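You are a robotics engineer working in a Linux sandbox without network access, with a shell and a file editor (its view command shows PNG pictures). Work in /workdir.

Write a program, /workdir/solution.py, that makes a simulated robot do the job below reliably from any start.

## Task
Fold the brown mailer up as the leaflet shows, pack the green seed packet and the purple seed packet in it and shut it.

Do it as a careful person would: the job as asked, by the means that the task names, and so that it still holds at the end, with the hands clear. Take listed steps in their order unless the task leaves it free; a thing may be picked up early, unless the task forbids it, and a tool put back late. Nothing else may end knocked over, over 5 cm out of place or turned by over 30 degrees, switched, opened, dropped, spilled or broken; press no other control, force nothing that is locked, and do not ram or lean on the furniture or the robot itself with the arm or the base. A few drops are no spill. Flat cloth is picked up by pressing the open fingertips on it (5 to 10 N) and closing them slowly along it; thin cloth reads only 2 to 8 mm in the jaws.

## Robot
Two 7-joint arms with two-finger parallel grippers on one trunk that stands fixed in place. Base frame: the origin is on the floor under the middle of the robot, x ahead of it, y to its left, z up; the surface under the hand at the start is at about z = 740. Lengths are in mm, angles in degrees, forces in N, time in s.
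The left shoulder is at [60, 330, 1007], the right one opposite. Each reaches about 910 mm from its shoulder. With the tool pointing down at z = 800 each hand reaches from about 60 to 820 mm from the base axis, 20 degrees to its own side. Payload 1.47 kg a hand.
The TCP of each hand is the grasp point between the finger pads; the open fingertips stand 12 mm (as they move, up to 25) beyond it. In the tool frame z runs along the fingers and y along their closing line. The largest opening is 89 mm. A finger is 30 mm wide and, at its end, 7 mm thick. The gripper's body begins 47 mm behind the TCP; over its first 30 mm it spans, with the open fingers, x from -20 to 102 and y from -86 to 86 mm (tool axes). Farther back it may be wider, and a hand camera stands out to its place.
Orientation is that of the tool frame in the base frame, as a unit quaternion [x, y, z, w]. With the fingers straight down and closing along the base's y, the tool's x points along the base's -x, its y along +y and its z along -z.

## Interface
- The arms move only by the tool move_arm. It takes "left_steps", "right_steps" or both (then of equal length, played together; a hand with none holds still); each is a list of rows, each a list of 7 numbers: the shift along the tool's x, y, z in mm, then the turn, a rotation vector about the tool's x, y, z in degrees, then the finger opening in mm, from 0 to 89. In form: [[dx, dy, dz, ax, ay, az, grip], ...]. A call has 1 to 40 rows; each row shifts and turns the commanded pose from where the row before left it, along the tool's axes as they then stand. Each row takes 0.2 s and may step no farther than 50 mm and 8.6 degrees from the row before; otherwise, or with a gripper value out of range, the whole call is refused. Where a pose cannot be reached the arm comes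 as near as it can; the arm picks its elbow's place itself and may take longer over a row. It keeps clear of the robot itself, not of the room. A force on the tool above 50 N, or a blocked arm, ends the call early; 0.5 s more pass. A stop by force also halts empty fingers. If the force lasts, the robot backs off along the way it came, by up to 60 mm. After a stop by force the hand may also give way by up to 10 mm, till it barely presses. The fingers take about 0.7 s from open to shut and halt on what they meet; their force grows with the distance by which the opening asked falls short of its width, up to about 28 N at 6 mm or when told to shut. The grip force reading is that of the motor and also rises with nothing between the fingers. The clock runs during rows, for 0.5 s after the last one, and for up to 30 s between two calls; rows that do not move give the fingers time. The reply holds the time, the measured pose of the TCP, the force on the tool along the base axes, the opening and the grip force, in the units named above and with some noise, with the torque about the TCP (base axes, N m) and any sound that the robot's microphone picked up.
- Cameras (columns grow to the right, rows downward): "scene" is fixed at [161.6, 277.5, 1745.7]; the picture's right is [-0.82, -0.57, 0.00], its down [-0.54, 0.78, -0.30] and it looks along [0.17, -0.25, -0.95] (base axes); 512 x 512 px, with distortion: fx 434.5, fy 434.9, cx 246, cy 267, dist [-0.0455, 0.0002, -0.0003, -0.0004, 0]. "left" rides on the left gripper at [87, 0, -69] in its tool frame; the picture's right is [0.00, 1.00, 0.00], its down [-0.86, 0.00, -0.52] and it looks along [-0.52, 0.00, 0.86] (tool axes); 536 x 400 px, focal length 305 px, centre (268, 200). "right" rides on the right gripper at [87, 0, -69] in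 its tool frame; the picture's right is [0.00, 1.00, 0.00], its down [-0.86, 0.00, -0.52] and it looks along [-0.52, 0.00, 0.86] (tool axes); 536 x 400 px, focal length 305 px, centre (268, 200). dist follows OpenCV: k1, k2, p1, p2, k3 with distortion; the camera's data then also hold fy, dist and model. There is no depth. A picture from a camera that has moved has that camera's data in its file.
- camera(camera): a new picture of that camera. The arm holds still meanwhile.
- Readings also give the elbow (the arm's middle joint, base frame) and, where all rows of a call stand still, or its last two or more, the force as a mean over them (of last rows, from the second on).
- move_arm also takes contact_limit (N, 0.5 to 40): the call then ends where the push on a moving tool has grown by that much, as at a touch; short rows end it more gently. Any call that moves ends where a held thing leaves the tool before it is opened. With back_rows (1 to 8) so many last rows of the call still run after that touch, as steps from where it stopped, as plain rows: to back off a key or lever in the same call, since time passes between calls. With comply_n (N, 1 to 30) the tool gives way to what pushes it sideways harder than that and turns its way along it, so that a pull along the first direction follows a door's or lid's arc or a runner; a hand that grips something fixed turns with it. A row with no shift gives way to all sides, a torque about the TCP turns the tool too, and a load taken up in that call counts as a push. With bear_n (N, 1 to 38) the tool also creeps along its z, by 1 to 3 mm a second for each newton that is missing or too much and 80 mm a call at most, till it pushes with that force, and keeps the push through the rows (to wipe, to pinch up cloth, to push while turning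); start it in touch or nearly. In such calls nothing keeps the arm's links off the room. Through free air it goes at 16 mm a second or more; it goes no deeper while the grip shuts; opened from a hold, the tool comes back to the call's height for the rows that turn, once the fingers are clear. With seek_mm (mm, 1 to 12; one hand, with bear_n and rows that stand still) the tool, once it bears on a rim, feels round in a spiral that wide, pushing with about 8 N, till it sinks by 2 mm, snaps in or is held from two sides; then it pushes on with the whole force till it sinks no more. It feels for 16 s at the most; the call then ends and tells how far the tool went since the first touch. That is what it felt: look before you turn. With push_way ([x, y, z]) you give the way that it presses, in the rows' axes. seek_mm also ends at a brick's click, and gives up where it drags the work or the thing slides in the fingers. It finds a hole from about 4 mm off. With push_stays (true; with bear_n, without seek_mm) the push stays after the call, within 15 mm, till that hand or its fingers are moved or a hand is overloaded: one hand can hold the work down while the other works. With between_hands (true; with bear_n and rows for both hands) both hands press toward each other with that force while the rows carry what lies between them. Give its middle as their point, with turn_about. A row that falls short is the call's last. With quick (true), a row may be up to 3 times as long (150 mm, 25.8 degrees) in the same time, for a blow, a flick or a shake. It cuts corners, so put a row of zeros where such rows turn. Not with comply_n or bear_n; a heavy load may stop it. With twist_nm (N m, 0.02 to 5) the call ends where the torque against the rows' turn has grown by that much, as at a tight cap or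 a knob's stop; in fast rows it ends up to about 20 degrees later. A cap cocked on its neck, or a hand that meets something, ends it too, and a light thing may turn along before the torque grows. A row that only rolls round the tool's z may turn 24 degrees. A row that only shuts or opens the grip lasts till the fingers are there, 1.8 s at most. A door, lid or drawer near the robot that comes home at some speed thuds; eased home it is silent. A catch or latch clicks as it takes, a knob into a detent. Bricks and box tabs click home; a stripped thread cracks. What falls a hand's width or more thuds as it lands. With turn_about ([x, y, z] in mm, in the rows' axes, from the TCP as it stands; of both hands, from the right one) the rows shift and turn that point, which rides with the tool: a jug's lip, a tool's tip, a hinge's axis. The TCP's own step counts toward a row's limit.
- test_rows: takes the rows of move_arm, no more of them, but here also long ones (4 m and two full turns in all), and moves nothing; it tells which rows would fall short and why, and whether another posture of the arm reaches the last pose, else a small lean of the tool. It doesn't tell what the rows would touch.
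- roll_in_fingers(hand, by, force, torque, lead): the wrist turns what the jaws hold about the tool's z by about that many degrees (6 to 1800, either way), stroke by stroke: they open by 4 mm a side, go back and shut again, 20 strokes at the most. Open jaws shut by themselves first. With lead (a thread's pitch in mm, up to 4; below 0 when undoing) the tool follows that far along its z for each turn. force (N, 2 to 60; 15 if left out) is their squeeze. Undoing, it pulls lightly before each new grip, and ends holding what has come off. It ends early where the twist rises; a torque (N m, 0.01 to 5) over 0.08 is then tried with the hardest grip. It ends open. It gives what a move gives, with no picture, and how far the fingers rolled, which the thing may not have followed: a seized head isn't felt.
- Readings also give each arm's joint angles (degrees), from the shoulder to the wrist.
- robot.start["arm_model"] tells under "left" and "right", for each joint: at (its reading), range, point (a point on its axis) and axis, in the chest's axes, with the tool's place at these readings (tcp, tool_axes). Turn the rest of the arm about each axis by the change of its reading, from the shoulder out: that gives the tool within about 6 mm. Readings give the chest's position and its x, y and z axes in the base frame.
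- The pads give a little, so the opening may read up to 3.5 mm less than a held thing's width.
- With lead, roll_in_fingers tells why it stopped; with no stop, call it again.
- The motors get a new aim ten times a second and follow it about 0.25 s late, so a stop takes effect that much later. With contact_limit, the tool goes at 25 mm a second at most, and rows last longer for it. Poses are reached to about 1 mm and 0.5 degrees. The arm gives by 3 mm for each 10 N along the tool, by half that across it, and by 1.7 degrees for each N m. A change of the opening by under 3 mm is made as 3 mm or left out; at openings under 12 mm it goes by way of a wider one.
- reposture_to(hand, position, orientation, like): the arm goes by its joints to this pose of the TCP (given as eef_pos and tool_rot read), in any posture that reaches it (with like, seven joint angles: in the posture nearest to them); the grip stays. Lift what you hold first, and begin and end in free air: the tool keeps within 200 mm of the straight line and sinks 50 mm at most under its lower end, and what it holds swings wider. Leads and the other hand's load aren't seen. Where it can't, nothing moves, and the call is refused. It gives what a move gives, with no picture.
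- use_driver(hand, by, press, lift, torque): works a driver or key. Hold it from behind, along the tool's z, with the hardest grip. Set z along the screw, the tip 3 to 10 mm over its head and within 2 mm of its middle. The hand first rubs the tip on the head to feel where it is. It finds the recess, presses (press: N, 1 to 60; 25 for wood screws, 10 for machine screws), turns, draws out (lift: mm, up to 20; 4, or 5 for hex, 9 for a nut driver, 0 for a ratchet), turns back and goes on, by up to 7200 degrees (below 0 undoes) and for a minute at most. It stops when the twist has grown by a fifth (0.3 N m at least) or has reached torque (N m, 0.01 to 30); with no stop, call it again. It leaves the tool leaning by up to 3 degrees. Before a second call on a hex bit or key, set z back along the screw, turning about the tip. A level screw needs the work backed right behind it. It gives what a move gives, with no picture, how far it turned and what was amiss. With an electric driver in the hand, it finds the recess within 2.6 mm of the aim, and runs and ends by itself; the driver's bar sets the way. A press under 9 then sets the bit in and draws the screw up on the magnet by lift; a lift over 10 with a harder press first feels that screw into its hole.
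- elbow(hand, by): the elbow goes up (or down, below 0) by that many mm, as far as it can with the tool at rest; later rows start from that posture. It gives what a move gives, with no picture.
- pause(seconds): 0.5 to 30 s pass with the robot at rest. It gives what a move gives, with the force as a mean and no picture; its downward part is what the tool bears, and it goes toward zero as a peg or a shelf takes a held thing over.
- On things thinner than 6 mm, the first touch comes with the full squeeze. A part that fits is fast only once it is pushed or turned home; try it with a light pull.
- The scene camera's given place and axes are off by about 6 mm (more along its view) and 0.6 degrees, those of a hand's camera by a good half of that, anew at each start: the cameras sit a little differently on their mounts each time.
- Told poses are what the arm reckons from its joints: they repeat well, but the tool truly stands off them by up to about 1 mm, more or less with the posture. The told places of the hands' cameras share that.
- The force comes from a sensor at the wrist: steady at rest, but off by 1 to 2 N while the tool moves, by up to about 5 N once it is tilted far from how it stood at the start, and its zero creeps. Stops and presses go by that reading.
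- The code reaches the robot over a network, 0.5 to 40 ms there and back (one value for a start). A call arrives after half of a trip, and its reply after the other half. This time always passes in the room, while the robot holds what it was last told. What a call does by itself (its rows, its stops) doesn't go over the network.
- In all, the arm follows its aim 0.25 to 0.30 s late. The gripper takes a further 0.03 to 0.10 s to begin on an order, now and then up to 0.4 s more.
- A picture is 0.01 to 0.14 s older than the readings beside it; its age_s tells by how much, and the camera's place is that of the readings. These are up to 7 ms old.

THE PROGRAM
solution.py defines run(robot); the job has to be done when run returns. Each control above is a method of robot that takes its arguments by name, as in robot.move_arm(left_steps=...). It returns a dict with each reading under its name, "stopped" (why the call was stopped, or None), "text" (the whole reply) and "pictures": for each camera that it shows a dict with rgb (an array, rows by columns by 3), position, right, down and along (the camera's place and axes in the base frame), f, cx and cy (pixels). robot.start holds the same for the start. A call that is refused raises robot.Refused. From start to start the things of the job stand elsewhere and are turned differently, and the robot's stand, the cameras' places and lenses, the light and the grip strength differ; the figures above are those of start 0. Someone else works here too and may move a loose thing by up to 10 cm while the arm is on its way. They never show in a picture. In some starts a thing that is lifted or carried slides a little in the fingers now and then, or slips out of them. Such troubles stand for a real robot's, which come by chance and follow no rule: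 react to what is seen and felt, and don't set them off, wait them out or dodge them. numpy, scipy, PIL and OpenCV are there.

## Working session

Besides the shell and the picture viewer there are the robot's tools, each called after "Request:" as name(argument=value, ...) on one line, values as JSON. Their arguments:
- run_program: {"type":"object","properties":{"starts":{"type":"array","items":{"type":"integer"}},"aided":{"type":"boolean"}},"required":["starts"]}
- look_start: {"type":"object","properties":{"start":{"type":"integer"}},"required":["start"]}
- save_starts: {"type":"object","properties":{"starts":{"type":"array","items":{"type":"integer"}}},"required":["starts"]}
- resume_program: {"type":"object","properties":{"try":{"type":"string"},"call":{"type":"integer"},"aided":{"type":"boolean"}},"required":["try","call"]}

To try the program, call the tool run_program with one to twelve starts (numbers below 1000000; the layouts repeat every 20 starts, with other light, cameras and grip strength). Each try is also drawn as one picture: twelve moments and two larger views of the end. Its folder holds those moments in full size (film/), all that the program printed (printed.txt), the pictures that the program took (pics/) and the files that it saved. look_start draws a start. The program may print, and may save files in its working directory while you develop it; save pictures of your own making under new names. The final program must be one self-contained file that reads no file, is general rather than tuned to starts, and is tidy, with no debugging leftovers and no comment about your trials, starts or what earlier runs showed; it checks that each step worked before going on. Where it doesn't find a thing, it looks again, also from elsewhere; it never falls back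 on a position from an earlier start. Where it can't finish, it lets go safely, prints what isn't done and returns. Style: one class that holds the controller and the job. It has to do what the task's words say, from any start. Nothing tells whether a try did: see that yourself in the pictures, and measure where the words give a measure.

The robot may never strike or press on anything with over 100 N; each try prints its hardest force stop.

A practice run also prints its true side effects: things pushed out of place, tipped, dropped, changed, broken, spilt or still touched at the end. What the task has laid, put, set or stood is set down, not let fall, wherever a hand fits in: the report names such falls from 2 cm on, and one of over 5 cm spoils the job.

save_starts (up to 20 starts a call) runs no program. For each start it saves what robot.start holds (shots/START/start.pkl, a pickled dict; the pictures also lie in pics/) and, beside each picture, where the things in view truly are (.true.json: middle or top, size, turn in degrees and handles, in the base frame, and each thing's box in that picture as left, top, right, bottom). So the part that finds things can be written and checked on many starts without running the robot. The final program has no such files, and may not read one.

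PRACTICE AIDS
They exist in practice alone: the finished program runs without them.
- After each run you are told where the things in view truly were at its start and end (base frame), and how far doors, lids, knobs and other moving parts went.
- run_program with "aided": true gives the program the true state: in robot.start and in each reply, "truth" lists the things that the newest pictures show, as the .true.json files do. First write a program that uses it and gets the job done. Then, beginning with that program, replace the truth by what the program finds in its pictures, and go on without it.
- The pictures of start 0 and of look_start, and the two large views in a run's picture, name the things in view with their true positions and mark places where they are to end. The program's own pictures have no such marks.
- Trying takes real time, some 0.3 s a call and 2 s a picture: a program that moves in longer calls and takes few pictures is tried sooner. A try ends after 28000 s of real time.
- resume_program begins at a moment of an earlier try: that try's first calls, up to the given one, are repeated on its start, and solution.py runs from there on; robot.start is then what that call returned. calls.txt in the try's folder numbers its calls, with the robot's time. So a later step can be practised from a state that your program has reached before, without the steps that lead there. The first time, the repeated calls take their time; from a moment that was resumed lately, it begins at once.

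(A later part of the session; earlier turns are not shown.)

```bash
cd /workdir; ls; wc -l src/*; ls runs | tail -20; cat src/e_job.py
```

```text
dev
pics
runs
shots
solution.py
src
start0
  279 src/a_geometry.py
  286 src/b_poses.py
  278 src/c_motion.py
  269 src/d2_finding.py
  156 src/d_vision.py
  524 src/e_job.py
 1792 total
034_start7
035_start7
036_start7
037_start7
038_start7
039_start1
039_start12
039_start15
039_start19
040_start2
041_start7
042_start0
042_start17
043_start3
043_start7
044_start17
044_start3
045_start17
045_start3
046_start3

    # ---------------------------------------------------------------- holding the mailer

    def hover(self, hand, pose):
        """Takes a hand to a mailer-frame pose, and makes sure there that the mailer hasn't moved."""
        for _ in range(3):
            place = self.place
            self.travel(hand, self.world(pose))
            if self.duty[OTHER[hand]]:
                return
            if not self.glance(hand):
                self.look(hand)
            elif np.abs(self.place - place).max() < 5:
                self.place = place
                return
        raise RuntimeError('the mailer does not keep its place')

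    def hold(self, hand, pose, push):
        """Presses the mailer down on the table."""
        self.hover(hand, moved(pose, 55 * Z))
        self.go(hand, [moved(pose, 15 * Z)], step=20)
        self.tare(hand)
        self.duty[hand] = 'press'
        self.go(hand, [moved(pose, -8 * Z)], step=4, limit=3)
        self.bear(hand, push)
        return lowest_tip(self.local(self.measured(hand)))[2] - lowest_tip(pose)[2]

    def pinch(self, hand):
        """Takes the front wall between the fingers; the other hand then lets go of it."""
        if self.duty[hand] == 'pinch':
            return
        s = SIGN[hand]
        pose = opened(wall_pinch(s), 40)
        entry = moved(pose, -30 * cosd(self.angles['front wall']) * X)
        self.hover(hand, moved(entry, (0, 14 * s, 60)))
        self.duty[hand] = 'pinch'
        self.ease(hand, [entry], limit=8)
        self.go(hand, [opened(pose, 14)])
        self.tare(hand)
        if not 1.2 < self.set_grip(hand, 0) < 6:
            raise RuntimeError('the fingers missed the front wall')
        self.angles['front wall'] = 90.0
        if self.duty[OTHER[hand]] == 'pinch':
            self.let_go(OTHER[hand])
        self.bear(hand, 8, level=False)

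    def let_go(self, hand):
        if self.duty[hand] == 'pinch':
            self.nudge(hand, 2 * Z)
            self.set_grip(hand, 30)
            self.nudge(hand, (0, 15 * SIGN[hand], 65), step=20)
        elif self.duty[hand]:
            self.bear(hand, 5)
            self.nudge(hand, 45 * Z, step=12)
        self.duty[hand] = None

    def bring(self, place):
        """Slides the mailer to a place: by its front wall, or pressed under both hands while flat."""
        hands = self.carriers(place)
        if len(hands) == 1:
            self.pinch(hands[0])
            self.withdraw(OTHER[hands[0]])
            self.nudge(hands[0], 3 * Z)
        else:
            for hand in hands:
                self.hold(hand, slide_hold(SIGN[hand]), 8)
        places = self.place + np.linspace(0, 1, 7)[1:, None] * (place - self.place)
        self.move({hand: [self.world(self.local(self.aim[hand]), p) for p in places] for hand in hands},
                  step=12, sweep=4)
        self.place = place
        for hand in hands:
            if self.duty[hand] == 'press':
                self.let_go(hand)
            elif self.reading[hand + '_width'] < 1.2:
                raise RuntimeError('the front wall slipped out of the fingers')
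            else:
                self.bear(hand, 8, level=False)
        self.look(self.idle_hand())

    def drive_home(self, hand, poses, most, seconds):
        """Drives a fold on until it resists, and holds it there so that the crease sets."""
        for pose in poses:
            self.go(hand, [pose], step=8)
            if np.linalg.norm(self.force(hand)) > most:
                break
        self.reading = self.robot.pause(seconds=seconds)

    def check(self, name, least):
        if self.angles[name] < least:
            raise RuntimeError(f'the {name} stands at {self.angles[name]:.0f} degrees only')

    # ---------------------------------------------------------------------------- folding

    def fold_front(self, attempt):
        """A pad bites the front wall's edge and lifts it; the finger then folds it well over."""
        if attempt:
            self.look('right', ('front wall', 0, 100))
        hand = self.station('front', SIGN)
        s, holder = SIGN[hand], OTHER[hand]
        height = self.hold(holder, BASE_HOLD, 25) + 0.9
        if abs(height) > 1.5 and not attempt:
            self.table += height
            self.calibrate()
        self.travel(hand, self.world(moved(front_bite(s), (-6, 0, 70))))
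        self.glance(hand)
        if self.angles['front wall'] < 25 and not any(self.lift_edge(hand, bite) for bite in (11, 13, 15)):
            raise RuntimeError('the front wall does not come up')
        start = max(15, self.angles['front wall'] - 15)
        self.go(hand, [moved(front_push(s, start), (-14, 0, 30)), moved(front_push(s, start), -8 * X)], step=15)
        self.tare(hand)
        self.go(hand, [front_push(s, a) for a in np.arange(start, 141, 5)], step=8)
        self.drive_home(hand, [front_push(s, a) for a in (145, 149, 153, 157)], 15, 15 + 5 * attempt)
        self.go(hand, [front_push(s, a) for a in range(145, 60, -10)], step=12)
        self.nudge(hand, 60 * Z)
        self.angles.update({'front wall': 85.0, 'left front ear': -14.0, 'right front ear': -14.0})
        self.look(hand, ('front wall', 0, 100))
        self.check('front wall', 72)
        self.let_go(holder)

    def lift_edge(self, hand, bite):
        """True if the edge has stayed on the pad all the way up."""
        pose = moved(front_bite(SIGN[hand]), -6 * X)
        self.go(hand, [moved(pose, 25 * Z), moved(pose, 5 * Z)], step=15)
        self.tare(hand)
        self.nudge(hand, -6 * Z, step=3)
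        self.bear(hand, 2.5, level=False)
        self.nudge(hand, 6 * X, step=3)
        for _ in range(10):
            push, _, weight = self.force(hand) * (-1, 1, 1)
            missing = bite - (push - 0.5 * max(0, weight))
            if missing < 0.7:
                break
            self.nudge(hand, (min(2, 0.6 * missing), 0, np.clip(0.2 * (weight - 2), -0.5, 0.5)))
        pose = self.local(self.aim[hand])
        self.go(hand, [moved(pose, (60 - 60 * cosd(a), 0, 60 * sind(a) + 1)) for a in (12, 24, 36, 48)], step=20)
        lifted = self.force(hand)[0] < -1.2
        self.nudge(hand, (-38, 0, 0), step=10)
        return lifted

    def fold_back(self, attempt):
        """The crease is broken by swinging the base up; then the wall is pushed well over."""
        self.look('right' if attempt else self.idle_hand(), ('back wall', 0, 100), ('front wall', 40, 100))
        hand = self.station('back', SIGN)
        s, holder = SIGN[hand], OTHER[hand]
        self.pinch(hand)
        self.look(holder)
        if self.angles['back wall'] < 25:
            self.hold(holder, back_hold(-s), 18)
            grasp = moved(self.local(self.aim[hand]), 2 * Z)
            self.go(hand, [base_raised(grasp, a) for a in range(0, 101, 10)], step=15, rest=10)
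            self.go(hand, [base_raised(grasp, a) for a in range(90, 29, -10)], step=15)
            self.let_go(holder)
            self.go(hand, [base_raised(grasp, a) for a in (20, 10, 0)], step=10)
            self.angles['back wall'] = 40.0
            self.look(holder, ('back wall', 0, 70))
            self.check('back wall', 25)
        self.hold(holder, side_hold(-s), 25)
        self.let_go(hand)
        self.look(hand)
        start = min(self.angles['back wall'] - 8, 65)
        entry = back_entry(s, start)
        self.travel(hand, self.world(entry[0]))
        self.go(hand, entry[1:])
        self.tare(hand)
        self.go(hand, [back_push(s, a) for a in np.arange(start, 141, 5)], step=15)
        self.drive_home(hand, [back_push(s, a) for a in (145, 149, 153, 157)], 13, 15 + 5 * attempt)
        self.go(hand, back_retreat(s), step=12)
        self.angles.update({'back wall': 85.0, 'left back ear': -7.0, 'right back ear': -7.0})
        self.look(hand, ('back wall', 20, 100))
        self.check('back wall', 80)
        self.pinch(hand)
        self.let_go(holder)

    def idle_hand(self):
        return min(SIGN, key=lambda hand: (self.duty[hand] is not None, -SIGN[hand] * self.place[1]))

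    def take_up(self, step, sides, *folds):
        """Readies a step on one of these sides: the mailer placed, and pinched by the other hand."""
        hand = self.station(step, sides)
        self.pinch(OTHER[hand])
        self.look(hand, *((f'{hand} {name}', low, high) for name, low, high in folds))
        return hand

    def sides_without(self, part):
        return [side for side in SIGN if f'{side} {part}' not in self.done]

    def fold_ears(self, attempt):
        """A fingertip sweeps each ear of one side almost flat against its wall."""
        if attempt:
            self.look(self.idle_hand())
        hand = self.take_up('ears', self.sides_without('ears'), ('front ear', -50, 120), ('back ear', -50, 120))
        self.turn_ears_in(hand)
        self.done.add(f'{hand} ears')

    def turn_ears_in(self, hand):
        s, ears = SIGN[hand], {f'{hand} back ear': 1, f'{hand} front ear': -1}
        for seconds in (6, 20, 30):
            short = [name for name in ears if self.angles[name] < 85]
            if not short:
                return
            for name in short:
                start = np.clip(self.angles[name] - 25, -60, 30)
                way = [ear_push(s, ears[name], a) for a in (*np.linspace(start, 90, 10), *range(95, 166, 10))]
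                self.travel(hand, self.world(ear_entry(s, ears[name], start)))
                self.go(hand, way[:1], step=15)
                self.go(hand, way[1:], step=10)
                self.reading = self.robot.pause(seconds=seconds)
                self.go(hand, way[-2:9:-1] + [moved(way[10], (0, 15 * s, 5)), moved(way[10], (0, 60 * s, 70))], step=15)
                self.angles[name] = 92.0
            self.look(hand, *((name, -50, 120) for name in ears))
        for name in ears:
            self.check(name, 80)

    def fold_side(self, attempt):
        """Stands one side wall up, rolls its inner wall down over the ears and seats the tab."""
        if attempt:
            self.look(self.idle_hand(), *((f'{side} {part}', 0, 100) for side in self.sides_without('side')
                                          for part in ('wall', 'inner wall')))
        hand = self.take_up('side', self.sides_without('side'))
        s, holder, wall = SIGN[hand], OTHER[hand], f'{hand} wall'
        if self.angles[wall] < 30:
            self.look(hand, (f'{hand} front ear', 40, 120), (f'{hand} back ear', 40, 120))
            self.turn_ears_in(hand)
            sweep, grasp = side_sweep(s), self.local(self.aim[holder])
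            self.travel(hand, self.world(moved(sweep[0], 60 * Z)))
            tilted = moved(swung(grasp, -78.5 * s * Y, turn(X, 10 * s)), 2 * Z)
            self.move({hand: [self.world(sweep[0])], holder: [self.world(tilted)]}, step=15, sweep=3)
            self.go(hand, sweep[1:2], step=10)
            self.move({hand: [self.world(sweep[2])], holder: [self.world(grasp)]}, sweep=3)
            self.bear(holder, 12, level=False)
            self.go(hand, sweep[3:5], step=10)
            self.ease(hand, sweep[5:], limit=15)
            self.reading = self.robot.pause(seconds=5)
            self.go(hand, sweep[-2:5:-1] + [side_pose(s, 130, 100, 45, 0), side_pose(s, 170, 130, 45, 0)], step=15)
            self.angles.update({wall: 50.0, f'{hand} rim': 25.0, f'{hand} inner wall': 25.0})
            self.look(hand, (wall, 0, 90), (f'{hand} inner wall', 0, 70))
            self.check(wall, 30)
        roll, clicks = side_roll(s), self.clicks
        self.travel(hand, self.world(moved(roll[0], (0, 10 * s, 55))))
        self.go(hand, roll[:1], step=15)
        self.go(hand, roll[1:6], step=10)
        self.ease(hand, roll[6:], limit=25, sweep=4)
        self.set_grip(hand, 0)
        self.go(hand, side_clamp(s), sweep=2, rest=1)
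        thickness = self.reading[hand + '_width']
        self.tare(hand)
        for _ in range(8):
            if self.clicks > clicks or self.force(hand)[2] > 26:
                break
            self.nudge(hand, -2 * Z)
        self.bear(hand, -8, level=False) if 0 else None
        self.set_grip(hand, 25)
        self.nudge(hand, 66 * Z, step=20)
        if not 6 < thickness < 14:
            raise RuntimeError(f'the {hand} inner wall did not close up')
        self.set_grip(hand, 0)
        self.go(hand, [moved(side_seat(s), 3 * Z)], step=8)
        self.tare(hand)
        for push in (22, 32):
            if self.clicks == clicks or push == 22:
                self.bear(hand, push, level=False)
        self.nudge(hand, 50 * Z, step=15)
        self.angles.update({wall: 90.0, f'{hand} rim': 90.0, f'{hand} inner wall': 90.0, 'back wall': 90.0,
                            f'{hand} front ear': 90.0, f'{hand} back ear': 90.0})
        self.look(hand, (wall, 30, 94))
        self.check(wall, 85)
        self.done.add(f'{hand} side')

    # ---------------------------------------------------------------------------- packing

    def seek_packet(self, colour):
        """Looks over the table, from several places, for a packet that isn't where it was."""
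        self.packets.pop(colour, None)
        for hand, y, x in (('right', -150, 440), ('left', 250, 440), ('right', -300, 520), ('right', 30, 360)):
            if not self.duty[hand]:
                self.note_packets(self.overview({hand: y}, x))
            if colour in self.packets:
                return
        raise RuntimeError(f'the {colour} packet is not in sight')

    def grips_for(self, colour, hands):
        """(hand, pose) of the grips on a packet that the arms can make, the roomiest first."""
        x, y, yaw = self.packets[colour]
        grips = []
        for hand, way in ((hand, yaw + half) for hand in hands for half in (0, 180)):
            pose = packet_grip(x, y, way, self.table, 76)
            spare = self.spare(hand, [pose, moved(pose, 70 * Z)]).min()
            corners = box_points(hand_boxes(pose), CORNERS)
            room = min((corners[:, 2] - self.table - map_value(self.heights, corners)).min(), 0)
            room += min(box_distances(hand_boxes(pose), mailer_points(self.shape())).min() - 10, 0) * 10
            if spare > 5:
                far = np.linalg.norm(pose[0] - self.arms[hand]['point'][0])
                grips.append((room + min(spare, 30) - far / 10, hand, pose))
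        return [grip[1:] for grip in sorted(grips, key=lambda grip: -grip[0])]

    def pick(self, colour, hands):
        """Lifts a packet a little off the table with one of these hands, and returns that hand."""
        for _ in range(4):
            if colour not in self.packets:
                self.seek_packet(colour)
            grips = self.grips_for(colour, hands)
            if not grips:
                raise RuntimeError(f'the {colour} packet is out of reach')
            hand, pose = grips[0]
            self.let_go(hand)
            self.travel(hand, moved(pose, 70 * Z))
            found = self.find_packet(self.snap(hand), colour)
            if not found:
                del self.packets[colour]
                continue
            x, y, yaw = self.packets[colour] = found[0][1]
            aimed = bearing(pose[1][:, 0])
            grip = packet_grip(x, y, aimed + wrap(2 * (yaw - aimed)) / 2, self.table, 76)
            if np.linalg.norm(grip[0] - pose[0]) < 20:
                break
        else:
            raise RuntimeError(f'the {colour} packet does not keep its place')
        self.move({hand: [moved(grip, 30 * Z)]}, step=20)
        if not self.move({hand: [grip]}, limit=6):
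            raise RuntimeError(f'the fingers met something at the {colour} packet')
        self.load[hand] = colour
        if abs(self.set_grip(hand, 44) - PACKET[1]) > 5:
            raise RuntimeError(f'the fingers missed the {colour} packet')
        self.move({hand: [moved(self.aim[hand], 28 * Z)]}, step=10)
        return hand

    def slide_in_hand(self, hand):
        """How far the held packet has slid toward the camera and downward."""
        view, (position, axes, _) = self.snap(hand), self.measured(hand)
        level = axes @ turn(Y, 15)
        middle = position + reach(PACKET[1]) * axes[:, 2] - 2 * level[:, 2]
        patches = self.blobs(view, self.load[hand])
        if not patches or self.reading[hand + '_width'] < PACKET[1] - 6:
            raise RuntimeError('the packet is no longer in the fingers')
        outline = max(patches, key=cv2.contourArea)
        (along, sunk, _), _ = self.climb(
            lambda v: self.packet_overlap(view, outline, middle + level @ vec(v[0], 0, v[1]), level @ turn(Y, v[2])),
            np.zeros(3), (5, 4, 6))
        return along, sunk

    def set_down(self, hand, grip, sunk):
        """Lowers the held packet until it rests, near the base-frame grip, and lets it go."""
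        self.move({hand: [moved(grip, (10 + max(0, sunk)) * Z)]}, limit=4) and \
            self.move({hand: [moved(grip, -3 * Z)]}, step=3, limit=4)
        if self.measured(hand)[0][2] > grip[0][2] + 25:
            self.move({hand: [moved(self.aim[hand], 12 * Z)]})
            return False
        self.set_grip(hand, 62)
        self.load[hand] = None
        self.move({hand: [moved(self.aim[hand], 75 * Z)]}, step=20)
        return True

    def park(self, colour, room, place):
        """Moves a packet to a free spot; room maps the distance from what must stay clear."""
        hand = self.pick(colour, SIGN)
        taken = self.with_packets(self.heights) > 0
        room = np.minimum.reduce([room, distance_to(taken), distance_to(~self.support) + 10,
                                  distance_to(map_of(mailer_points(self.shape())))])
        spots = MAP_POINTS[::3, ::3][room[::3, ::3] > 60]
        worth = np.minimum(np.linalg.norm(spots - place[:2], axis=1), 380) \
            - 0.3 * np.linalg.norm(spots - self.packets[colour][:2], axis=1)
        grips = [packet_grip(x, y, bearing(vec(x, y, 0) - self.arms[hand]['point'][0]) + aside, self.table + 6, 44)
                 for x, y in spots[np.argsort(-worth)][:90:3] for aside in (0, 45, -45, 90, -90)]
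        goals = [moved(grip, 22 * Z) for grip, room in zip(grips, self.clearances(hand, grips)) if room.min() > 0]
        self.travel(hand, *goals[:20])
        self.set_down(hand, moved(self.aim[hand], -28 * Z), 10)
        self.packets[colour] = vec(*self.aim[hand][0][:2], bearing(self.aim[hand][1][:, 0]))
        self.note_packets([self.snap(hand)])

    def pack(self, attempt):
        """Lays the next packet in the middle of the box, the second on the first."""
        colour = next(c for c in COLOURS if c not in self.packed)
        bottom = CARD + PACKET[2] * len(self.packed)
        if attempt:
            self.look(self.idle_hand())
        if colour not in self.packets:
            self.seek_packet(colour)
        hands = sorted({hand for hand, _ in self.grips_for(colour, SIGN)},
                       key=lambda h: -SIGN[h] * (self.packets[colour][1] - self.place[1]))
        hand = self.station('pack', hands[:1] or ['right'])
        other = OTHER[hand]
        for h in SIGN:
            self.let_go(h)
        self.look(other)
        self.pick(colour, [hand])
        self.glance(other)
        self.withdraw(other)
        self.travel(hand, *(self.world(packet_grip(0, 165 * SIGN[hand], 180, z, 44)) for z in (28, 75)))
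        for _ in range(3):
            along, sunk = self.slide_in_hand(hand)
            self.travel(hand, self.world(packet_grip(along - 12, 0, 180, 82 + max(0, sunk), 44)))
            along, sunk = self.slide_in_hand(hand)
            grip = self.world(packet_grip(1 + along, 0, 180, bottom, 44))
            self.move({hand: [moved(grip, (self.aim[hand][0][2] - grip[0][2]) * Z)]})
            if self.set_down(hand, grip, sunk):
                break
        else:
            raise RuntimeError(f'the {colour} packet does not go in')
        self.look(hand)
        self.packed.append(colour)

    # --------------------------------------------------------------------------- shutting

    def turn_wing_in(self, hand):
        s, name = SIGN[hand], f'{hand} wing'
        for seconds in (5, 20, 30):
            if self.angles[name] >= 89:
                return
            start = np.clip(self.angles[name] - 25, 0, 45)
            way = [wing_push(s, a, self.angles['lid']) for a in (*np.linspace(start, 90, 8), *range(95, 166, 10))]
            entry = moved(way[0], 14 * X)
            self.travel(hand, self.world(moved(entry, (0, 40 * s, 10))))
            self.go(hand, [entry] + way, step=10)
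            self.reading = self.robot.pause(seconds=seconds)
            self.go(hand, way[-2:7:-1] + [moved(way[8], (0, 15 * s, 5)), moved(way[8], (0, 70 * s, 45))], step=15)
            self.angles[name] = 93.0
            self.look(hand, ('lid', -30, 30), (name, 0, 120))
        self.check(name, 86)

    def fold_wing(self, attempt):
        """Folds the first wing; its side is then free for a hand that holds the box by the rim."""
        if attempt:
            self.look(self.idle_hand())
        hand = self.take_up('wing', [OTHER[self.station('lid', SIGN)]], ('wing', 0, 120))
        self.turn_wing_in(hand)
        self.done.add(f'{hand} wing')

    def shut(self, attempt):
        """Folds the other wing, creases the flap, tucks it in and presses the lid home."""
        hand = self.sides_without('wing')[0]
        s, holder = SIGN[hand], OTHER[hand]
        if attempt:
            self.look(hand, ('lid', -50, 94), ('flap', 0, 110), (f'{hand} wing', 0, 120))
        if self.angles[f'{hand} wing'] < 45:
            self.station('lid', [hand])
        self.hold(holder, rim_hold(-s), 22)
        self.let_go(hand)
        self.look(hand)
        self.turn_wing_in(hand)
        if self.angles['flap'] < 45:
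            self.crease_flap(hand)
        if self.angles['lid'] < 20:
            self.tip_lid(hand)
        lid, flap = self.angles['lid'], self.angles['flap']
        entry = tuck_grip(s, lid, flap, np.interp(lid + flap, (90, 150), (-20, 10)), slack=16)
        self.travel(hand, self.world(moved(entry, 45 * Z)))
        self.ease(hand, [entry], limit=8)
        self.ease(hand, tuck_way(s), step=5, sweep=4)
        self.ease(hand, lid_way(s), step=5, sweep=4)
        self.go(hand, [lid_press(s, 94, 80, 0)], step=2, limit=6)
        self.nudge(hand, 60 * Z, step=15)
        self.angles.update({'lid': 90.0, 'flap': 90.0})
        self.let_go(holder)
        self.look(hand, ('lid', 10, 94))
        self.check('lid', 86)

    def crease_flap(self, hand):
        """Pinches the flap and lays the lid back under it."""
        s, lid = SIGN[hand], self.angles['lid']
        pose = flap_pinch(s, lid, lid + self.angles['flap'], 40)
        self.travel(hand, self.world(moved(pose, -50 * pose[1][:, 2])))
        self.ease(hand, [pose], limit=8)
        if not 1.2 < self.set_grip(hand, 0) < 6:
            raise RuntimeError('the fingers missed the flap')
        tilt = lid + self.angles['flap']
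        self.go(hand, [flap_pinch(s, lid + k * (-90 - lid), tilt + k * (30 - tilt)) for k in np.linspace(0, 1, 11)],
                step=12, rest=15)
        self.go(hand, [flap_pinch(s, a, 28) for a in range(-80, -39, 10)], step=15)
        self.set_grip(hand, 30)
        self.move({hand: [moved(self.aim[hand], -50 * self.aim[hand][1][:, 2])]})
        self.angles.update({'lid': -40.0, 'flap': 64.0})
        self.look(hand, ('lid', -70, 20), ('flap', 0, 100))
        self.check('flap', 45)

    def tip_lid(self, hand):
        """Pushes the lid far enough forward that it stays leaning over the box."""
        start = self.angles['lid']
        entry = moved(lid_push(start), 14 * X)
        self.travel(hand, self.world(moved(entry, 70 * Z)))
        self.go(hand, [entry], step=20)
        self.go(hand, [lid_push(a) for a in np.linspace(start, 70, 10)], step=15, rest=5)
        self.go(hand, [lid_push(a) for a in range(60, 11, -12)] + [moved(lid_push(12), (10, 0, 50))], step=15)
        self.angles['lid'] = 29.0
        self.look(hand, ('lid', -30, 60), ('flap', 30, 100))
        self.check('lid', 18)

    # ---------------------------------------------------------------------------- the job

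    def steps(self):
        return [('find the mailer', lambda attempt: self.survey()),
                ('fold the front wall up', self.fold_front),
                ('fold the back wall up', self.fold_back),
                ('turn the first two ears in', self.fold_ears),
                ('turn the other two ears in', self.fold_ears),
                ('fold the first side', self.fold_side),
                ('fold the second side', self.fold_side),
                ('pack the green packet', self.pack),
                ('pack the purple packet', self.pack),
                ('fold the first wing', self.fold_wing),
                ('shut the lid', self.shut)]

    def perform(self, title, step):
        """Tries a step several times, each try from a fresh look. True once it has worked."""
        for attempt in range(5):
            try:
                step(attempt)
                self.shunned = []
                return True
            except (RuntimeError, self.robot.Refused) as trouble:
                print(f'{title}: {trouble}')
                self.back_off()
        return False

    def run(self):
        left = self.steps()
        while left and self.perform(*left[0]):
            left.pop(0)
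        for hand in SIGN:
            self.withdraw(hand)
        print('Not done: ' + ', '.join(title for title, _ in left) if left else 'The mailer is packed and shut.')


def run(robot):
    Packer(robot).run()
```

```bash
cd /workdir; cat src/a_geometry.py src/b_poses.py
```

```text
"""Folds a roll-end mailer from its flat blank, packs two seed packets in it and shuts it.

Lengths are in mm, angles in degrees, forces in N. A hand pose is a tuple (TCP, tool axes,
finger opening). The mailer frame has its origin on the table under the middle of the base
panel, with u toward the lid, v to the left and z up; a place is its (x, y, yaw) on the table.
"""
import re

import cv2
import numpy as np
from scipy.optimize import minimize
from scipy.spatial.transform import Rotation

SIGN = {'left': 1, 'right': -1}
OTHER = {'left': 'right', 'right': 'left'}
COLOURS = ('green', 'purple')
X, Y, Z = np.eye(3)


# ------------------------------------------------------------------------------- geometry

def vec(*values):
    return np.array(values, float)


def sind(angle):
    return np.sin(np.radians(angle))


def cosd(angle):
    return np.cos(np.radians(angle))


def unit(v):
    return v / np.maximum(np.linalg.norm(v, axis=-1, keepdims=True), 1e-9)


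def dot(a, b):
    return (a * b).sum(-1)


def wrap(angle):
    return (angle + 180) % 360 - 180


def bearing(v):
    return np.degrees(np.arctan2(v[..., 1], v[..., 0]))


def turn(axis, angle):
    """Rotation matrix about a unit axis, or a stack of them for an array of angles."""
    x, y, z = axis
    cross = np.array([[0, -z, y], [z, 0, -x], [-y, x, 0]], float)
    angle = np.asarray(angle, float)[..., None, None]
    return np.eye(3) + sind(angle) * cross + (1 - cosd(angle)) * (cross @ cross)


def turn_between(a, b):
    """Rotation vector, in the axes a, that leads from the axes a to the axes b."""
    return Rotation.from_matrix(a.T @ b).as_rotvec(degrees=True)


def between(start, goal, count):
    """Poses in equal steps from start (left out) to goal, all with the goal's opening."""
    twist = turn_between(start[1], goal[1])
    return [(start[0] + k * (goal[0] - start[0]),
             start[1] @ Rotation.from_rotvec(k * twist, degrees=True).as_matrix(), goal[2])
            for k in np.arange(1, count + 1) / count]


def steps_between(start, goal, step, sweep):
    """How many steps of at most that many mm and degrees lead from one pose to another."""
    return int(max(np.linalg.norm(goal[0] - start[0]) / step,
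                   np.linalg.norm(turn_between(start[1], goal[1])) / sweep) - 1e-6) + 1


def grid(*axes):
    return np.stack(np.meshgrid(*axes, indexing='ij'), -1).reshape(-1, len(axes)).astype(float)


def spread(points, places):
    """Mailer-frame points as they lie at each of the places, z counted from the table."""
    places = np.atleast_2d(places)
    return points @ turn(Z, -places[:, 2]) + (places * (1, 1, 0))[:, None]


def apart(places, place):
    """How far places lie from another, a degree counting as much as 2.5 mm."""
    return np.linalg.norm((places - place) * (1, 1, 2.5), axis=-1)


def sample(image, pixels, outside=0):
    """Interpolated values of an image at an array of (column, row) points."""
    flat = pixels.reshape(-1, 2).astype(np.float32)
    padded = np.pad(flat, ((0, 1000 - len(flat) % 1000), (0, 0))).reshape(-1, 1000, 2)
    values = cv2.remap(image, padded, None, cv2.INTER_LINEAR, borderValue=outside)
    return values.reshape(-1)[:len(flat)].reshape(pixels.shape[:-1])


# ----------------------------------------------------------------------------- the mailer

def cut_pattern():
    """Panels of the blank: name -> (parent, point on the hinge, hinge axis, flat outline)."""
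    def mirrored(half):
        return half + [(u, -v) for u, v in half[::-1]]

    panels = {
        'base': (None, (0, 0), X, mirrored([(-49, 78.5), (49, 78.5)])),
        'front wall': ('base', (-49, 0), Y,
                       mirrored([(-49, 75), (-109, 75), (-109, 10.5), (-101.5, 7.5), (-99, 2)])),
        'back wall': ('base', (49, 0), -Y, mirrored([(49, 75), (110, 75)])),
        'lid': ('back wall', (110, 0), -Y, mirrored([(110, 67), (204.5, 67)])),
        'flap': ('lid', (204.5, 0), -Y,
                 mirrored([(204.5, 62), (239, 62), (248, 59), (254.5, 51.5), (257.5, 42)])),
    }
    ear = [(52, 75), (52, 115), (55, 119), (91.5, 119), (106.5, 93), (107, 75)]
    wing = [(113, 67), (113.5, 77), (119.5, 90), (133, 104.5), (151, 118), (178.5, 118), (197, 67)]
    for side, s in SIGN.items():
        for name, parent, hinge, outline in (
                ('front ear', 'front wall', 75, [(-u, v) for u, v in ear]),
                ('back ear', 'back wall', 75, ear),
                ('wall', 'base', 78.5, [(-50, 78.5), (50, 78.5), (50, 139.5), (-50, 139.5)]),
                ('rim', side + ' wall', 139.5, [(-46, 139.5), (46, 139.5), (46, 146), (-46, 146)]),
                ('inner wall', side + ' rim', 146, [(-46, 146), (46, 146), (43, 204), (-43, 204)]),
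                ('wing', 'lid', 67, wing)):
            panels[f'{side} {name}'] = (parent, (0, s * hinge), s * X, [(u, s * v) for u, v in outline])
    return panels


CARD = 3.0
PANELS = cut_pattern()
NAMES = list(PANELS)
PLAN_CORNER = vec(-115, -210)
PACKET = vec(80, 52, 18)


def draw_plan():
    """The flat blank as a 1 mm map of panel numbers, -1 beside the card."""
    plan = np.full((420, 380), -1, np.int32)
    for number, (*_, outline) in enumerate(PANELS.values()):
        cv2.fillPoly(plan, [np.round(outline - PLAN_CORNER).astype(np.int32)], number)
    return plan


PLAN = draw_plan()


def panel_at(flat):
    column, row = np.moveaxis(np.round(flat[..., :2] - PLAN_CORNER), -1, 0)
    return PLAN[np.clip(row, 0, 419).astype(int), np.clip(column, 0, 379).astype(int)]


def outline_samples():
    """Points along all panels' edges: panel number, flat point, outward normal, flutes showing."""
    found = []
    for number, (*_, outline) in enumerate(PANELS.values()):
        corners = np.c_[outline, np.full(len(outline), CARD / 2)]
        way_round = np.sign(cv2.contourArea(np.float32(outline), True))
        for a, b in zip(corners, np.roll(corners, -1, 0)):
            count = max(1, round(np.linalg.norm(b - a) / 5))
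            normal = way_round * np.cross(unit(b - a), Z)
            found += [(number, a + (b - a) * (k + 0.5) / count, normal) for k in range(count)]
    numbers, points, normals = map(np.array, zip(*found))
    return numbers, points, normals, (panel_at(points + 1.6 * normals) < 0) & (np.abs(normals[:, 0]) > 0.7)


def face_samples(spacing):
    """Points all over the panels: panel number, flat point."""
    points = grid(np.arange(-105, 260, spacing), np.arange(-200, 205, spacing), [CARD / 2])
    numbers = panel_at(points)
    return numbers[numbers >= 0], points[numbers >= 0]


EDGE_PANEL, EDGE_POINT, EDGE_NORMAL, EDGE_FLUTED = outline_samples()
FACE_PANEL, FACE_POINT = face_samples(16)


def folded(angles):
    """Rotations and shifts that take each panel from the flat blank to the given fold angles."""
    rotations, shifts = [np.eye(3)], [np.zeros(3)]
    for name in NAMES[1:]:
        parent, hinge, axis, _ = PANELS[name]
        rotation, shift = rotations[NAMES.index(parent)], shifts[NAMES.index(parent)]
        bend, hinge = turn(axis, angles.get(name, 0)), vec(*hinge, CARD / 2)
        rotations.append(rotation @ bend)
        shifts.append(rotation @ (hinge - bend @ hinge) + shift)
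    return np.array(rotations), np.array(shifts)


def carried(shape, numbers, flat_points):
    rotations, shifts = shape
    return np.einsum('nij,nj->ni', rotations[numbers], flat_points) + shifts[numbers]


def mailer_points(shape):
    return np.vstack([carried(shape, EDGE_PANEL[::2], EDGE_POINT[::2]), carried(shape, FACE_PANEL, FACE_POINT)])


def hanging_on(name):
    """Numbers of a panel and of all that are hinged to it further out."""
    return [NAMES.index(name)] + [n for child in NAMES if PANELS[child][0] == name for n in hanging_on(child)]


def card_depth(shape, eye, rays):
    """How far each ray runs from the eye till it meets card; infinite where it meets none."""
    rotations, shifts = shape
    origin = np.einsum('kji,kj->ki', rotations, eye - shifts)[:, None]
    rays = rays @ rotations
    depth = (CARD / 2 - origin[..., 2]) / (rays[..., 2] + 1e-9)
    hit = panel_at(origin + depth[..., None] * rays) == np.arange(len(NAMES))[:, None]
    return np.where(hit & (depth > 0), depth, np.inf).min(0)


# ------------------------------------------------------------------------------- the hand

CAMERA_AT = vec(87, 0, -69)
CAMERA_AXES = np.array([Y, (-cosd(31), 0, -sind(31)), (-sind(31), 0, cosd(31))])
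ARM_RADIUS = 42
CORNERS = grid((-1, 1), (-1, 1), (-1, 1))
SKIN = np.array([p for p in grid((-1, 0, 1), (-1, 0, 1), (-1, -0.5, 0, 0.5, 1)) if abs(p).max() == 1])


def reach(opening):
    """How far the fingertips stand beyond the TCP."""
    return np.sqrt(55 ** 2 - (opening / 2 - 9) ** 2) - 30


def hand_boxes(pose):
    """The hand at a pose as boxes (middles, half sizes, axes); the last is the camera."""
    def bar(start, end, half_x, half_y):
        along = vec(0, *end) - vec(0, *start)
        axes = np.column_stack([X, np.cross(unit(along), X), unit(along)])
        return vec(0, *start) + along / 2, (half_x, half_y, np.linalg.norm(along) / 2), axes

    position, axes, opening = pose
    tip, half, square = reach(opening), opening / 2, np.eye(3)
    knuckle_y = np.interp(opening, (0, 45, 89), (46, 65, 79))
    knuckle_z = np.interp(opening, (0, 45, 89), (-38, -50, -68))
    boxes = []
    for s in (-1, 1):
        boxes += [((0, s * (half + 3), tip - 20), (15.5, 3, 20), square),
                  ((0, s * (half + 6), tip - 26), (15.5, 6, 18), square),
                  bar((s * (half + 9), tip - 44), (s * (half + 28), tip - 63), 15, 7),
                  bar((s * (half + 9), tip - 44), (s * 20, -76), 14, 6),
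                  bar((s * (half + 24), tip - 61), (s * (knuckle_y + 3), knuckle_z), 7, 6),
                  bar((s * knuckle_y, knuckle_z + 4), (s * 40, -88), 7, 6)]
    boxes += [((4, 0, -70), (25, 50, 23), square), ((1, 0, -122), (35, 48, 30), square),
              ((-46, 0, -101), (13, 17, 22), square), ((0, 0, -215), (38, 38, 65), square),
              ((55, 0, -110), (6, 6, 29), turn(Y, 59)), ((88, 0, -84), (15, 15, 15), turn(Y, -31))]
    middles, sizes, turns = (np.array(part, float) for part in zip(*boxes))
    return position + middles @ axes.T, sizes, axes @ turns


def box_points(boxes, pattern=SKIN):
    middles, sizes, axes = boxes
    return (middles[:, None] + (pattern * sizes[:, None]) @ axes.transpose(0, 2, 1)).reshape(-1, 3)


def box_distances(boxes, points):
    """Distance of each point from the nearest box; below zero inside one."""
    middles, sizes, axes = boxes
    beyond = np.abs((points.reshape(-1, 3) - middles[:, None]) @ axes) - sizes[:, None]
    distances = np.linalg.norm(np.maximum(beyond, 0), axis=-1) + np.minimum(beyond.max(-1), 0)
    return distances.min(0).reshape(points.shape[:-1])


def arm_room(boxes, links, other_boxes, other_links):
    """Room between each forearm and the other arm, the forearms given as points along them."""
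    apart = np.linalg.norm(links[..., None, :] - other_links[..., None, :, :], axis=-1).min(-1) - ARM_RADIUS
    return np.min([apart, box_distances(boxes, other_links), box_distances(other_boxes, links)], (0, -1)) - ARM_RADIUS


def box_depth(boxes, eye, rays, margin):
    """How far each ray runs from the eye till it meets one of the boxes, grown by a margin."""
    middles, sizes, axes = boxes
    origin, rays = (eye - middles[:, None]) @ axes, rays @ axes + 1e-9
    a, b = (-sizes[:, None] - margin - origin) / rays, (sizes[:, None] + margin - origin) / rays
    enter, leave = np.minimum(a, b).max(-1), np.maximum(a, b).min(-1)
    return np.where((enter < leave) & (enter > 0), enter, np.inf).min(0)


# ------------------------------------------------------------------------------ hand poses

def down(azimuth):
    """Tool axes with the fingers straight down and the camera on the side of the azimuth."""
    return turn(Z, azimuth) @ np.diag([1.0, -1.0, -1.0])


def lean(azimuth, tilt):
    """Rotation that leans the hand's body toward the azimuth."""
    return turn((-sind(azimuth), cosd(azimuth), 0), tilt)


def tips_at(point, axes, opening=0, toward=None, out=0):
    """Pose with the middle of the fingertips at a point.

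    With toward, it is the tip of the finger that lies that way, out mm behind its pad.
    """
    aside = 0 if toward is None else (opening / 2 + out) * np.sign(axes[:, 1] @ toward)
    return vec(*point) - axes @ vec(0, aside, reach(opening)), axes, opening


def lowest_tip(pose):
    """The middle of the lowest edge of the fingertips."""
    position, axes, opening = pose
    corners = position + grid((-15, 15), (-opening / 2 - 5, opening / 2 + 5), [reach(opening)]) @ axes.T
    return corners[corners[:, 2] < corners[:, 2].min() + 2].mean(0)


def pressing(point, axes, opening):
    return vec(*point) - lowest_tip((np.zeros(3), axes, opening)), axes, opening


def moved(pose, shift):
    return pose[0] + shift, pose[1], pose[2]


def opened(pose, opening):
    return pose[0], pose[1], opening


def swung(pose, pivot, rotation):
    return pivot + rotation @ (pose[0] - pivot), rotation @ pose[1], pose[2]


def looking(eye, target, azimuth, opening=0):
    """Pose whose camera looks from eye at target, the picture's top toward the azimuth."""
    along = unit(vec(*target) - eye)
    right = unit(np.cross(along, (cosd(azimuth), sind(azimuth), 0)))
    axes = np.array([right, np.cross(along, right), along]).T @ CAMERA_AXES
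    return vec(*eye) - axes @ CAMERA_AT, axes, opening


# Poses in the mailer frame. s is +1 for the left hand or side and -1 for the right.

BASE_HOLD = pressing((42, 0, CARD), lean(0, 45) @ down(0), 89)
FRONT_HINGE = vec(-49, 0, CARD / 2)


def wall_pinch(s):
    return tips_at((-49, 40 * s, 28), lean(90 * s, 15) @ down(90 * s))


def slide_hold(s):
    return pressing((0, 105 * s, CARD), down(0), 0)


def back_hold(s):
    return pressing((84, 45 * s, CARD), lean(90 * s, 20) @ lean(0, 25) @ down(0), 0)


def side_hold(s):
    return pressing((0, 172 * s, CARD), lean(90 * s, 12) @ down(90 * s), 60)


def rim_hold(s):
    return tips_at((-5, 86.5 * s, 62), lean(90 * s, 20) @ down(90 * s), 60)


def front_bite(s):
    """One pad against the edge of the flat front wall."""
    return tips_at((-109, 30 * s, 0), lean(180, 2.5) @ down(-90 * s), 89, -X)


def front_push(s, angle):
    """One finger driving the front wall over: first by its edge, then on its face."""
    axes = lean(180, 20) @ down(-90 * s)
    along, under = vec(-cosd(angle), 0, sind(angle)), vec(-sind(angle), 0, -cosd(angle))
    hinge = FRONT_HINGE + Y * np.interp(angle, (60, 120), (30 * s, 0))
    if angle < 70:
        return tips_at(hinge + 60 * along + CARD / 2 * under + 12 * axes[:, 2], axes, 50, -X)
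    return tips_at(hinge + 47 * along + CARD / 2 * under, axes, 24, -X)


def base_raised(pinch, angle):
    """The pinch on the front wall, with the base swung up about the back wall's crease."""
    shift = 98 * vec(1 - cosd(angle), 0, sind(angle))
    return moved(swung(pinch, FRONT_HINGE, turn(Y, 0.4 * angle)), shift)


def back_push(s, angle):
    """Shut fingers driving the back wall over: by the wing while the lid is in the way."""
    axes = lean(0, 20) @ down(90 * s)
    along, under = vec(cosd(angle), 0, sind(angle)), vec(sind(angle), 0, -cosd(angle))
    hinge = vec(49, s * np.interp(angle, (110, 130), (95, 0)), CARD / 2) + CARD / 2 * under
    if angle < 72:
        return tips_at(hinge + 143 * along + 20 * axes[:, 2], axes, 0, -X, 12)
    radius = np.interp(angle, (110, 135), (123, 47))
    return tips_at(hinge + radius * along, axes, 0, -X, np.interp(angle, (72, 110), (12, 6)))


def back_entry(s, angle):
    """The way in under the wing."""
    return [moved(back_push(s, angle), shift) for shift in ((14, 55 * s, 10), (14, 0, 0))]


def back_retreat(s):
    return [moved(back_push(s, 135), shift) for shift in ((0, 0, 0), (50, 20 * s, 20), (105, 60 * s, 45))]


def flap_follower(angle, radius):
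    """Where a fingertip 30 mm wide is while it swings a flap about an upright crease.

    Returns its distances in from the panel that bears the flap and out from the crease.
    """
    corner = -15 if angle <= 90 else 15
    return (radius * sind(angle) - CARD / 2 * cosd(angle) + corner,
            radius * cosd(angle) + CARD / 2 * sind(angle))


def ear_push(s, end, angle):
    """end is -1 for the front ear and +1 for the back ear."""
    inward, out = flap_follower(angle, 34 if angle <= 90 else np.interp(angle, (135, 155), (20, 30)))
    return tips_at((end * (49 - inward), s * (79.2 + out), 10), lean(90 * s, 45) @ down(180))


def ear_entry(s, end, angle):
    return moved(ear_push(s, end, angle), (0, 25 * s, 70))


def wing_push(s, angle, lid):
    inward, out = flap_follower(angle, 34)
    give = -5 * cosd(angle) * (angle > 15) - 40 * sind(lid)
    return tips_at((49 - inward + give, s * (70.4 + out), 102), lean(90 * s, 55) @ down(180))


def side_pose(s, v, z, tilt, opening):
    """The tip of the inner finger at (v, z) in the cross-section of a side wall."""
    return tips_at((-16, s * v, z), lean(90 * s, tilt) @ down(180), opening, -s * Y, 3)


def side_sweep(s):
    """Shut fingers go under the inner wall, stand the side up and lay the inner wall over."""
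    way = ((220, 26), (187, 26), (177, 48), (152.5, 80.5), (117.5, 101.5), (80, 106.5),
           (56.5, 101), (44.5, 90.5), (37, 78), (34.5, 69))
    return [side_pose(s, v, z, 45, 0) for v, z in way]


def side_roll(s):
    """One finger rolls the inner wall down while the other comes to back the outer wall."""
    way = ((145, 88, 0, 60), (117.5, 94, 0, 60), (78.5, 94.5, 0, 60), (48.5, 82, 0, 66), (39, 67.5, 0, 66),
           (38.5, 57.5, 0, 60), (36.5, 48.5, 0, 46), (37.5, 38, -2, 41), (42, 28, -5, 38), (50.5, 21, -7, 32))
    return [side_pose(s, *point) for point in way]


def side_clamp(s):
    return [tips_at((-16, s * v, 18), lean(90 * s, tilt) @ down(180)) for v, tilt in ((73.5, -3.5), (75, 0))]


def side_seat(s):
    return tips_at((-10, 74 * s, 64), down(180))


def upright(angle):
    """Direction in the lid's cross-section, leaning from the vertical toward the front."""
    return vec(-sind(angle), 0, cosd(angle))


LID_HINGE = vec(49, 0, 62.5)
LID_LENGTH = 94.5


def flap_pinch(s, lid, tilt, opening=0):
    point = LID_HINGE + LID_LENGTH * upright(lid) + 22 * upright(tilt) + 5 * s * Y
    return tips_at(point, lean(180, tilt) @ down(90 * s), opening)


def lid_push(lid):
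    """Shut fingers behind the lid."""
    u, _, z = LID_HINGE + 80 * upright(lid) + CARD / 2 * upright(lid - 90)
    return tips_at((max(u, 50.5 - LID_LENGTH * sind(lid)) + 15.5, 0, z), down(0))


def tuck_grip(s, lid, flap, tilt, radius=35, slack=0):
    """One fingertip on the flap and the other on the lid, so that the opening sets the bend."""
    point = LID_HINGE + LID_LENGTH * upright(lid) + radius * upright(lid + flap) \
        + CARD / 2 * upright(lid + flap - 90)
    normal = upright(lid - 90)
    opening = (CARD / 2 - (point - LID_HINGE) @ normal) / (upright(tilt - 90) @ normal)
    point = point + slack / 2 * upright(tilt + 90) + 5 * s * Y
    return tips_at(point, lean(180, tilt) @ down(90 * s), min(89, opening + slack), -X)


def tuck_way(s):
    """The flap is bent past the square, so that its end comes down inside the front wall."""
    way = ((33, 76, -14), (37, 89, -5), (42, 102, 3), (47, 113, 10), (53, 117, 15), (59, 116, 18),
           (64, 112, 20, 32))
    return [tuck_grip(s, *point) for point in way]


def lid_press(s, lid, radius, tilt):
    """The back finger on the lid, the front finger clear of the front wall."""
    point = LID_HINGE + radius * upright(lid) + CARD / 2 * upright(lid - 90) + 5 * s * Y
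    return tips_at(point, lean(180, tilt) @ down(90 * s), 75, X)


def lid_way(s):
    way = ((66, 50, 20), (70, 55, 14), (76, 65, 7), (83, 75, 0), (88, 80, 0))
    return [lid_press(s, *point) for point in way]


def packet_grip(x, y, yaw, bottom, opening):
    """Fingers on the long sides of a packet; the hand leans toward its camera, clear of the lid."""
    position, axes, _ = tips_at((x, y, bottom + 7), lean(yaw, 15) @ down(yaw), PACKET[1])
    return position, axes, opening


def needs(step, s):
    """What a step asks of the mailer's place, done by the hand on the side s.

    Returns that hand's strokes, each with the pose of the hand that holds meanwhile, and the
    points under which there has to be table.
    """
    pinch, base = wall_pinch(-s), [(-40, -60), (-40, 60), (45, -60), (45, 60)]
    wing = [moved(wing_push(s, 0, 0), (14, 40 * s, 10)), wing_push(s, 165, 0)]
    if step == 'front':
        push = [moved(front_bite(s), 70 * Z), front_bite(s)] + [front_push(s, a) for a in (15, 90, 150)]
        return [(push, BASE_HOLD)], base + [(-120, 15 * s), (-120, 45 * s)]
    if step == 'back':
        swing = [base_raised(wall_pinch(s), a) for a in (0, 50, 100)]
        push = back_entry(s, 20) + [back_push(s, a) for a in (70, 110, 145)] + back_retreat(s)[1:]
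        return ([(swing, back_hold(-s)), (swing[:1], side_hold(-s)), (push, side_hold(-s))],
                base + [(-35, -175 * s), (35, -175 * s)])
    if step == 'ears':
        return [([ear_entry(s, end, -50), ear_push(s, end, -50), ear_push(s, end, 165)], pinch)
                for end in (-1, 1)], base
    if step == 'side':
        sweep = side_sweep(s)
        return [([moved(sweep[0], 60 * Z), sweep[0], sweep[4], sweep[-1]], pinch), (side_roll(s)[::3], pinch)], base
    if step == 'wing':
        return [(wing, pinch)], base
    if step == 'lid':
        crease = [moved(flap_pinch(s, 0, 0, 40), 50 * Z), flap_pinch(s, -90, 30)]
        push = [moved(lid_push(-42), (12, 0, 70)), lid_push(70)]
        tuck = [tuck_grip(s, 30, 62, -20), tuck_way(s)[-1], lid_way(s)[-1]]
        return [(stroke, rim_hold(-s)) for stroke in (wing, crease, push, tuck)], base
    carry = [packet_grip(0, v, 180, z, 52) for v, z in ((165 * s, 25), (-12, 82), (0, CARD))]
    return [(carry, None)], base


# ------------------------------------------------------------------------- map of the table

CELL = 5
MAP_CORNER = vec(0, -800)
MAP_POINTS = (grid(np.arange(200), np.arange(320)) * CELL + MAP_CORNER).reshape(200, 320, 2)


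def map_value(image, points):
    cells = np.round((points[..., :2] - MAP_CORNER) / CELL).astype(int)
    return image[np.clip(cells[..., 0], 0, image.shape[0] - 1), np.clip(cells[..., 1], 0, image.shape[1] - 1)]


def map_of(points):
    image = np.zeros(MAP_POINTS.shape[:2], np.uint8)
    cells = np.round((points[..., :2].reshape(-1, 2) - MAP_CORNER) / CELL).astype(int)
    image[tuple(np.clip(cells, 0, np.array(image.shape) - 1).T)] = 1
    return image > 0


def distance_to(mask):
    return CELL * cv2.distanceTransform(np.uint8(~mask), cv2.DIST_L2, 5)


def packet_points(place):
    return spread(grid(np.linspace(-40, 40, 17), np.linspace(-26, 26, 11), [PACKET[2]]), place)[0]
```

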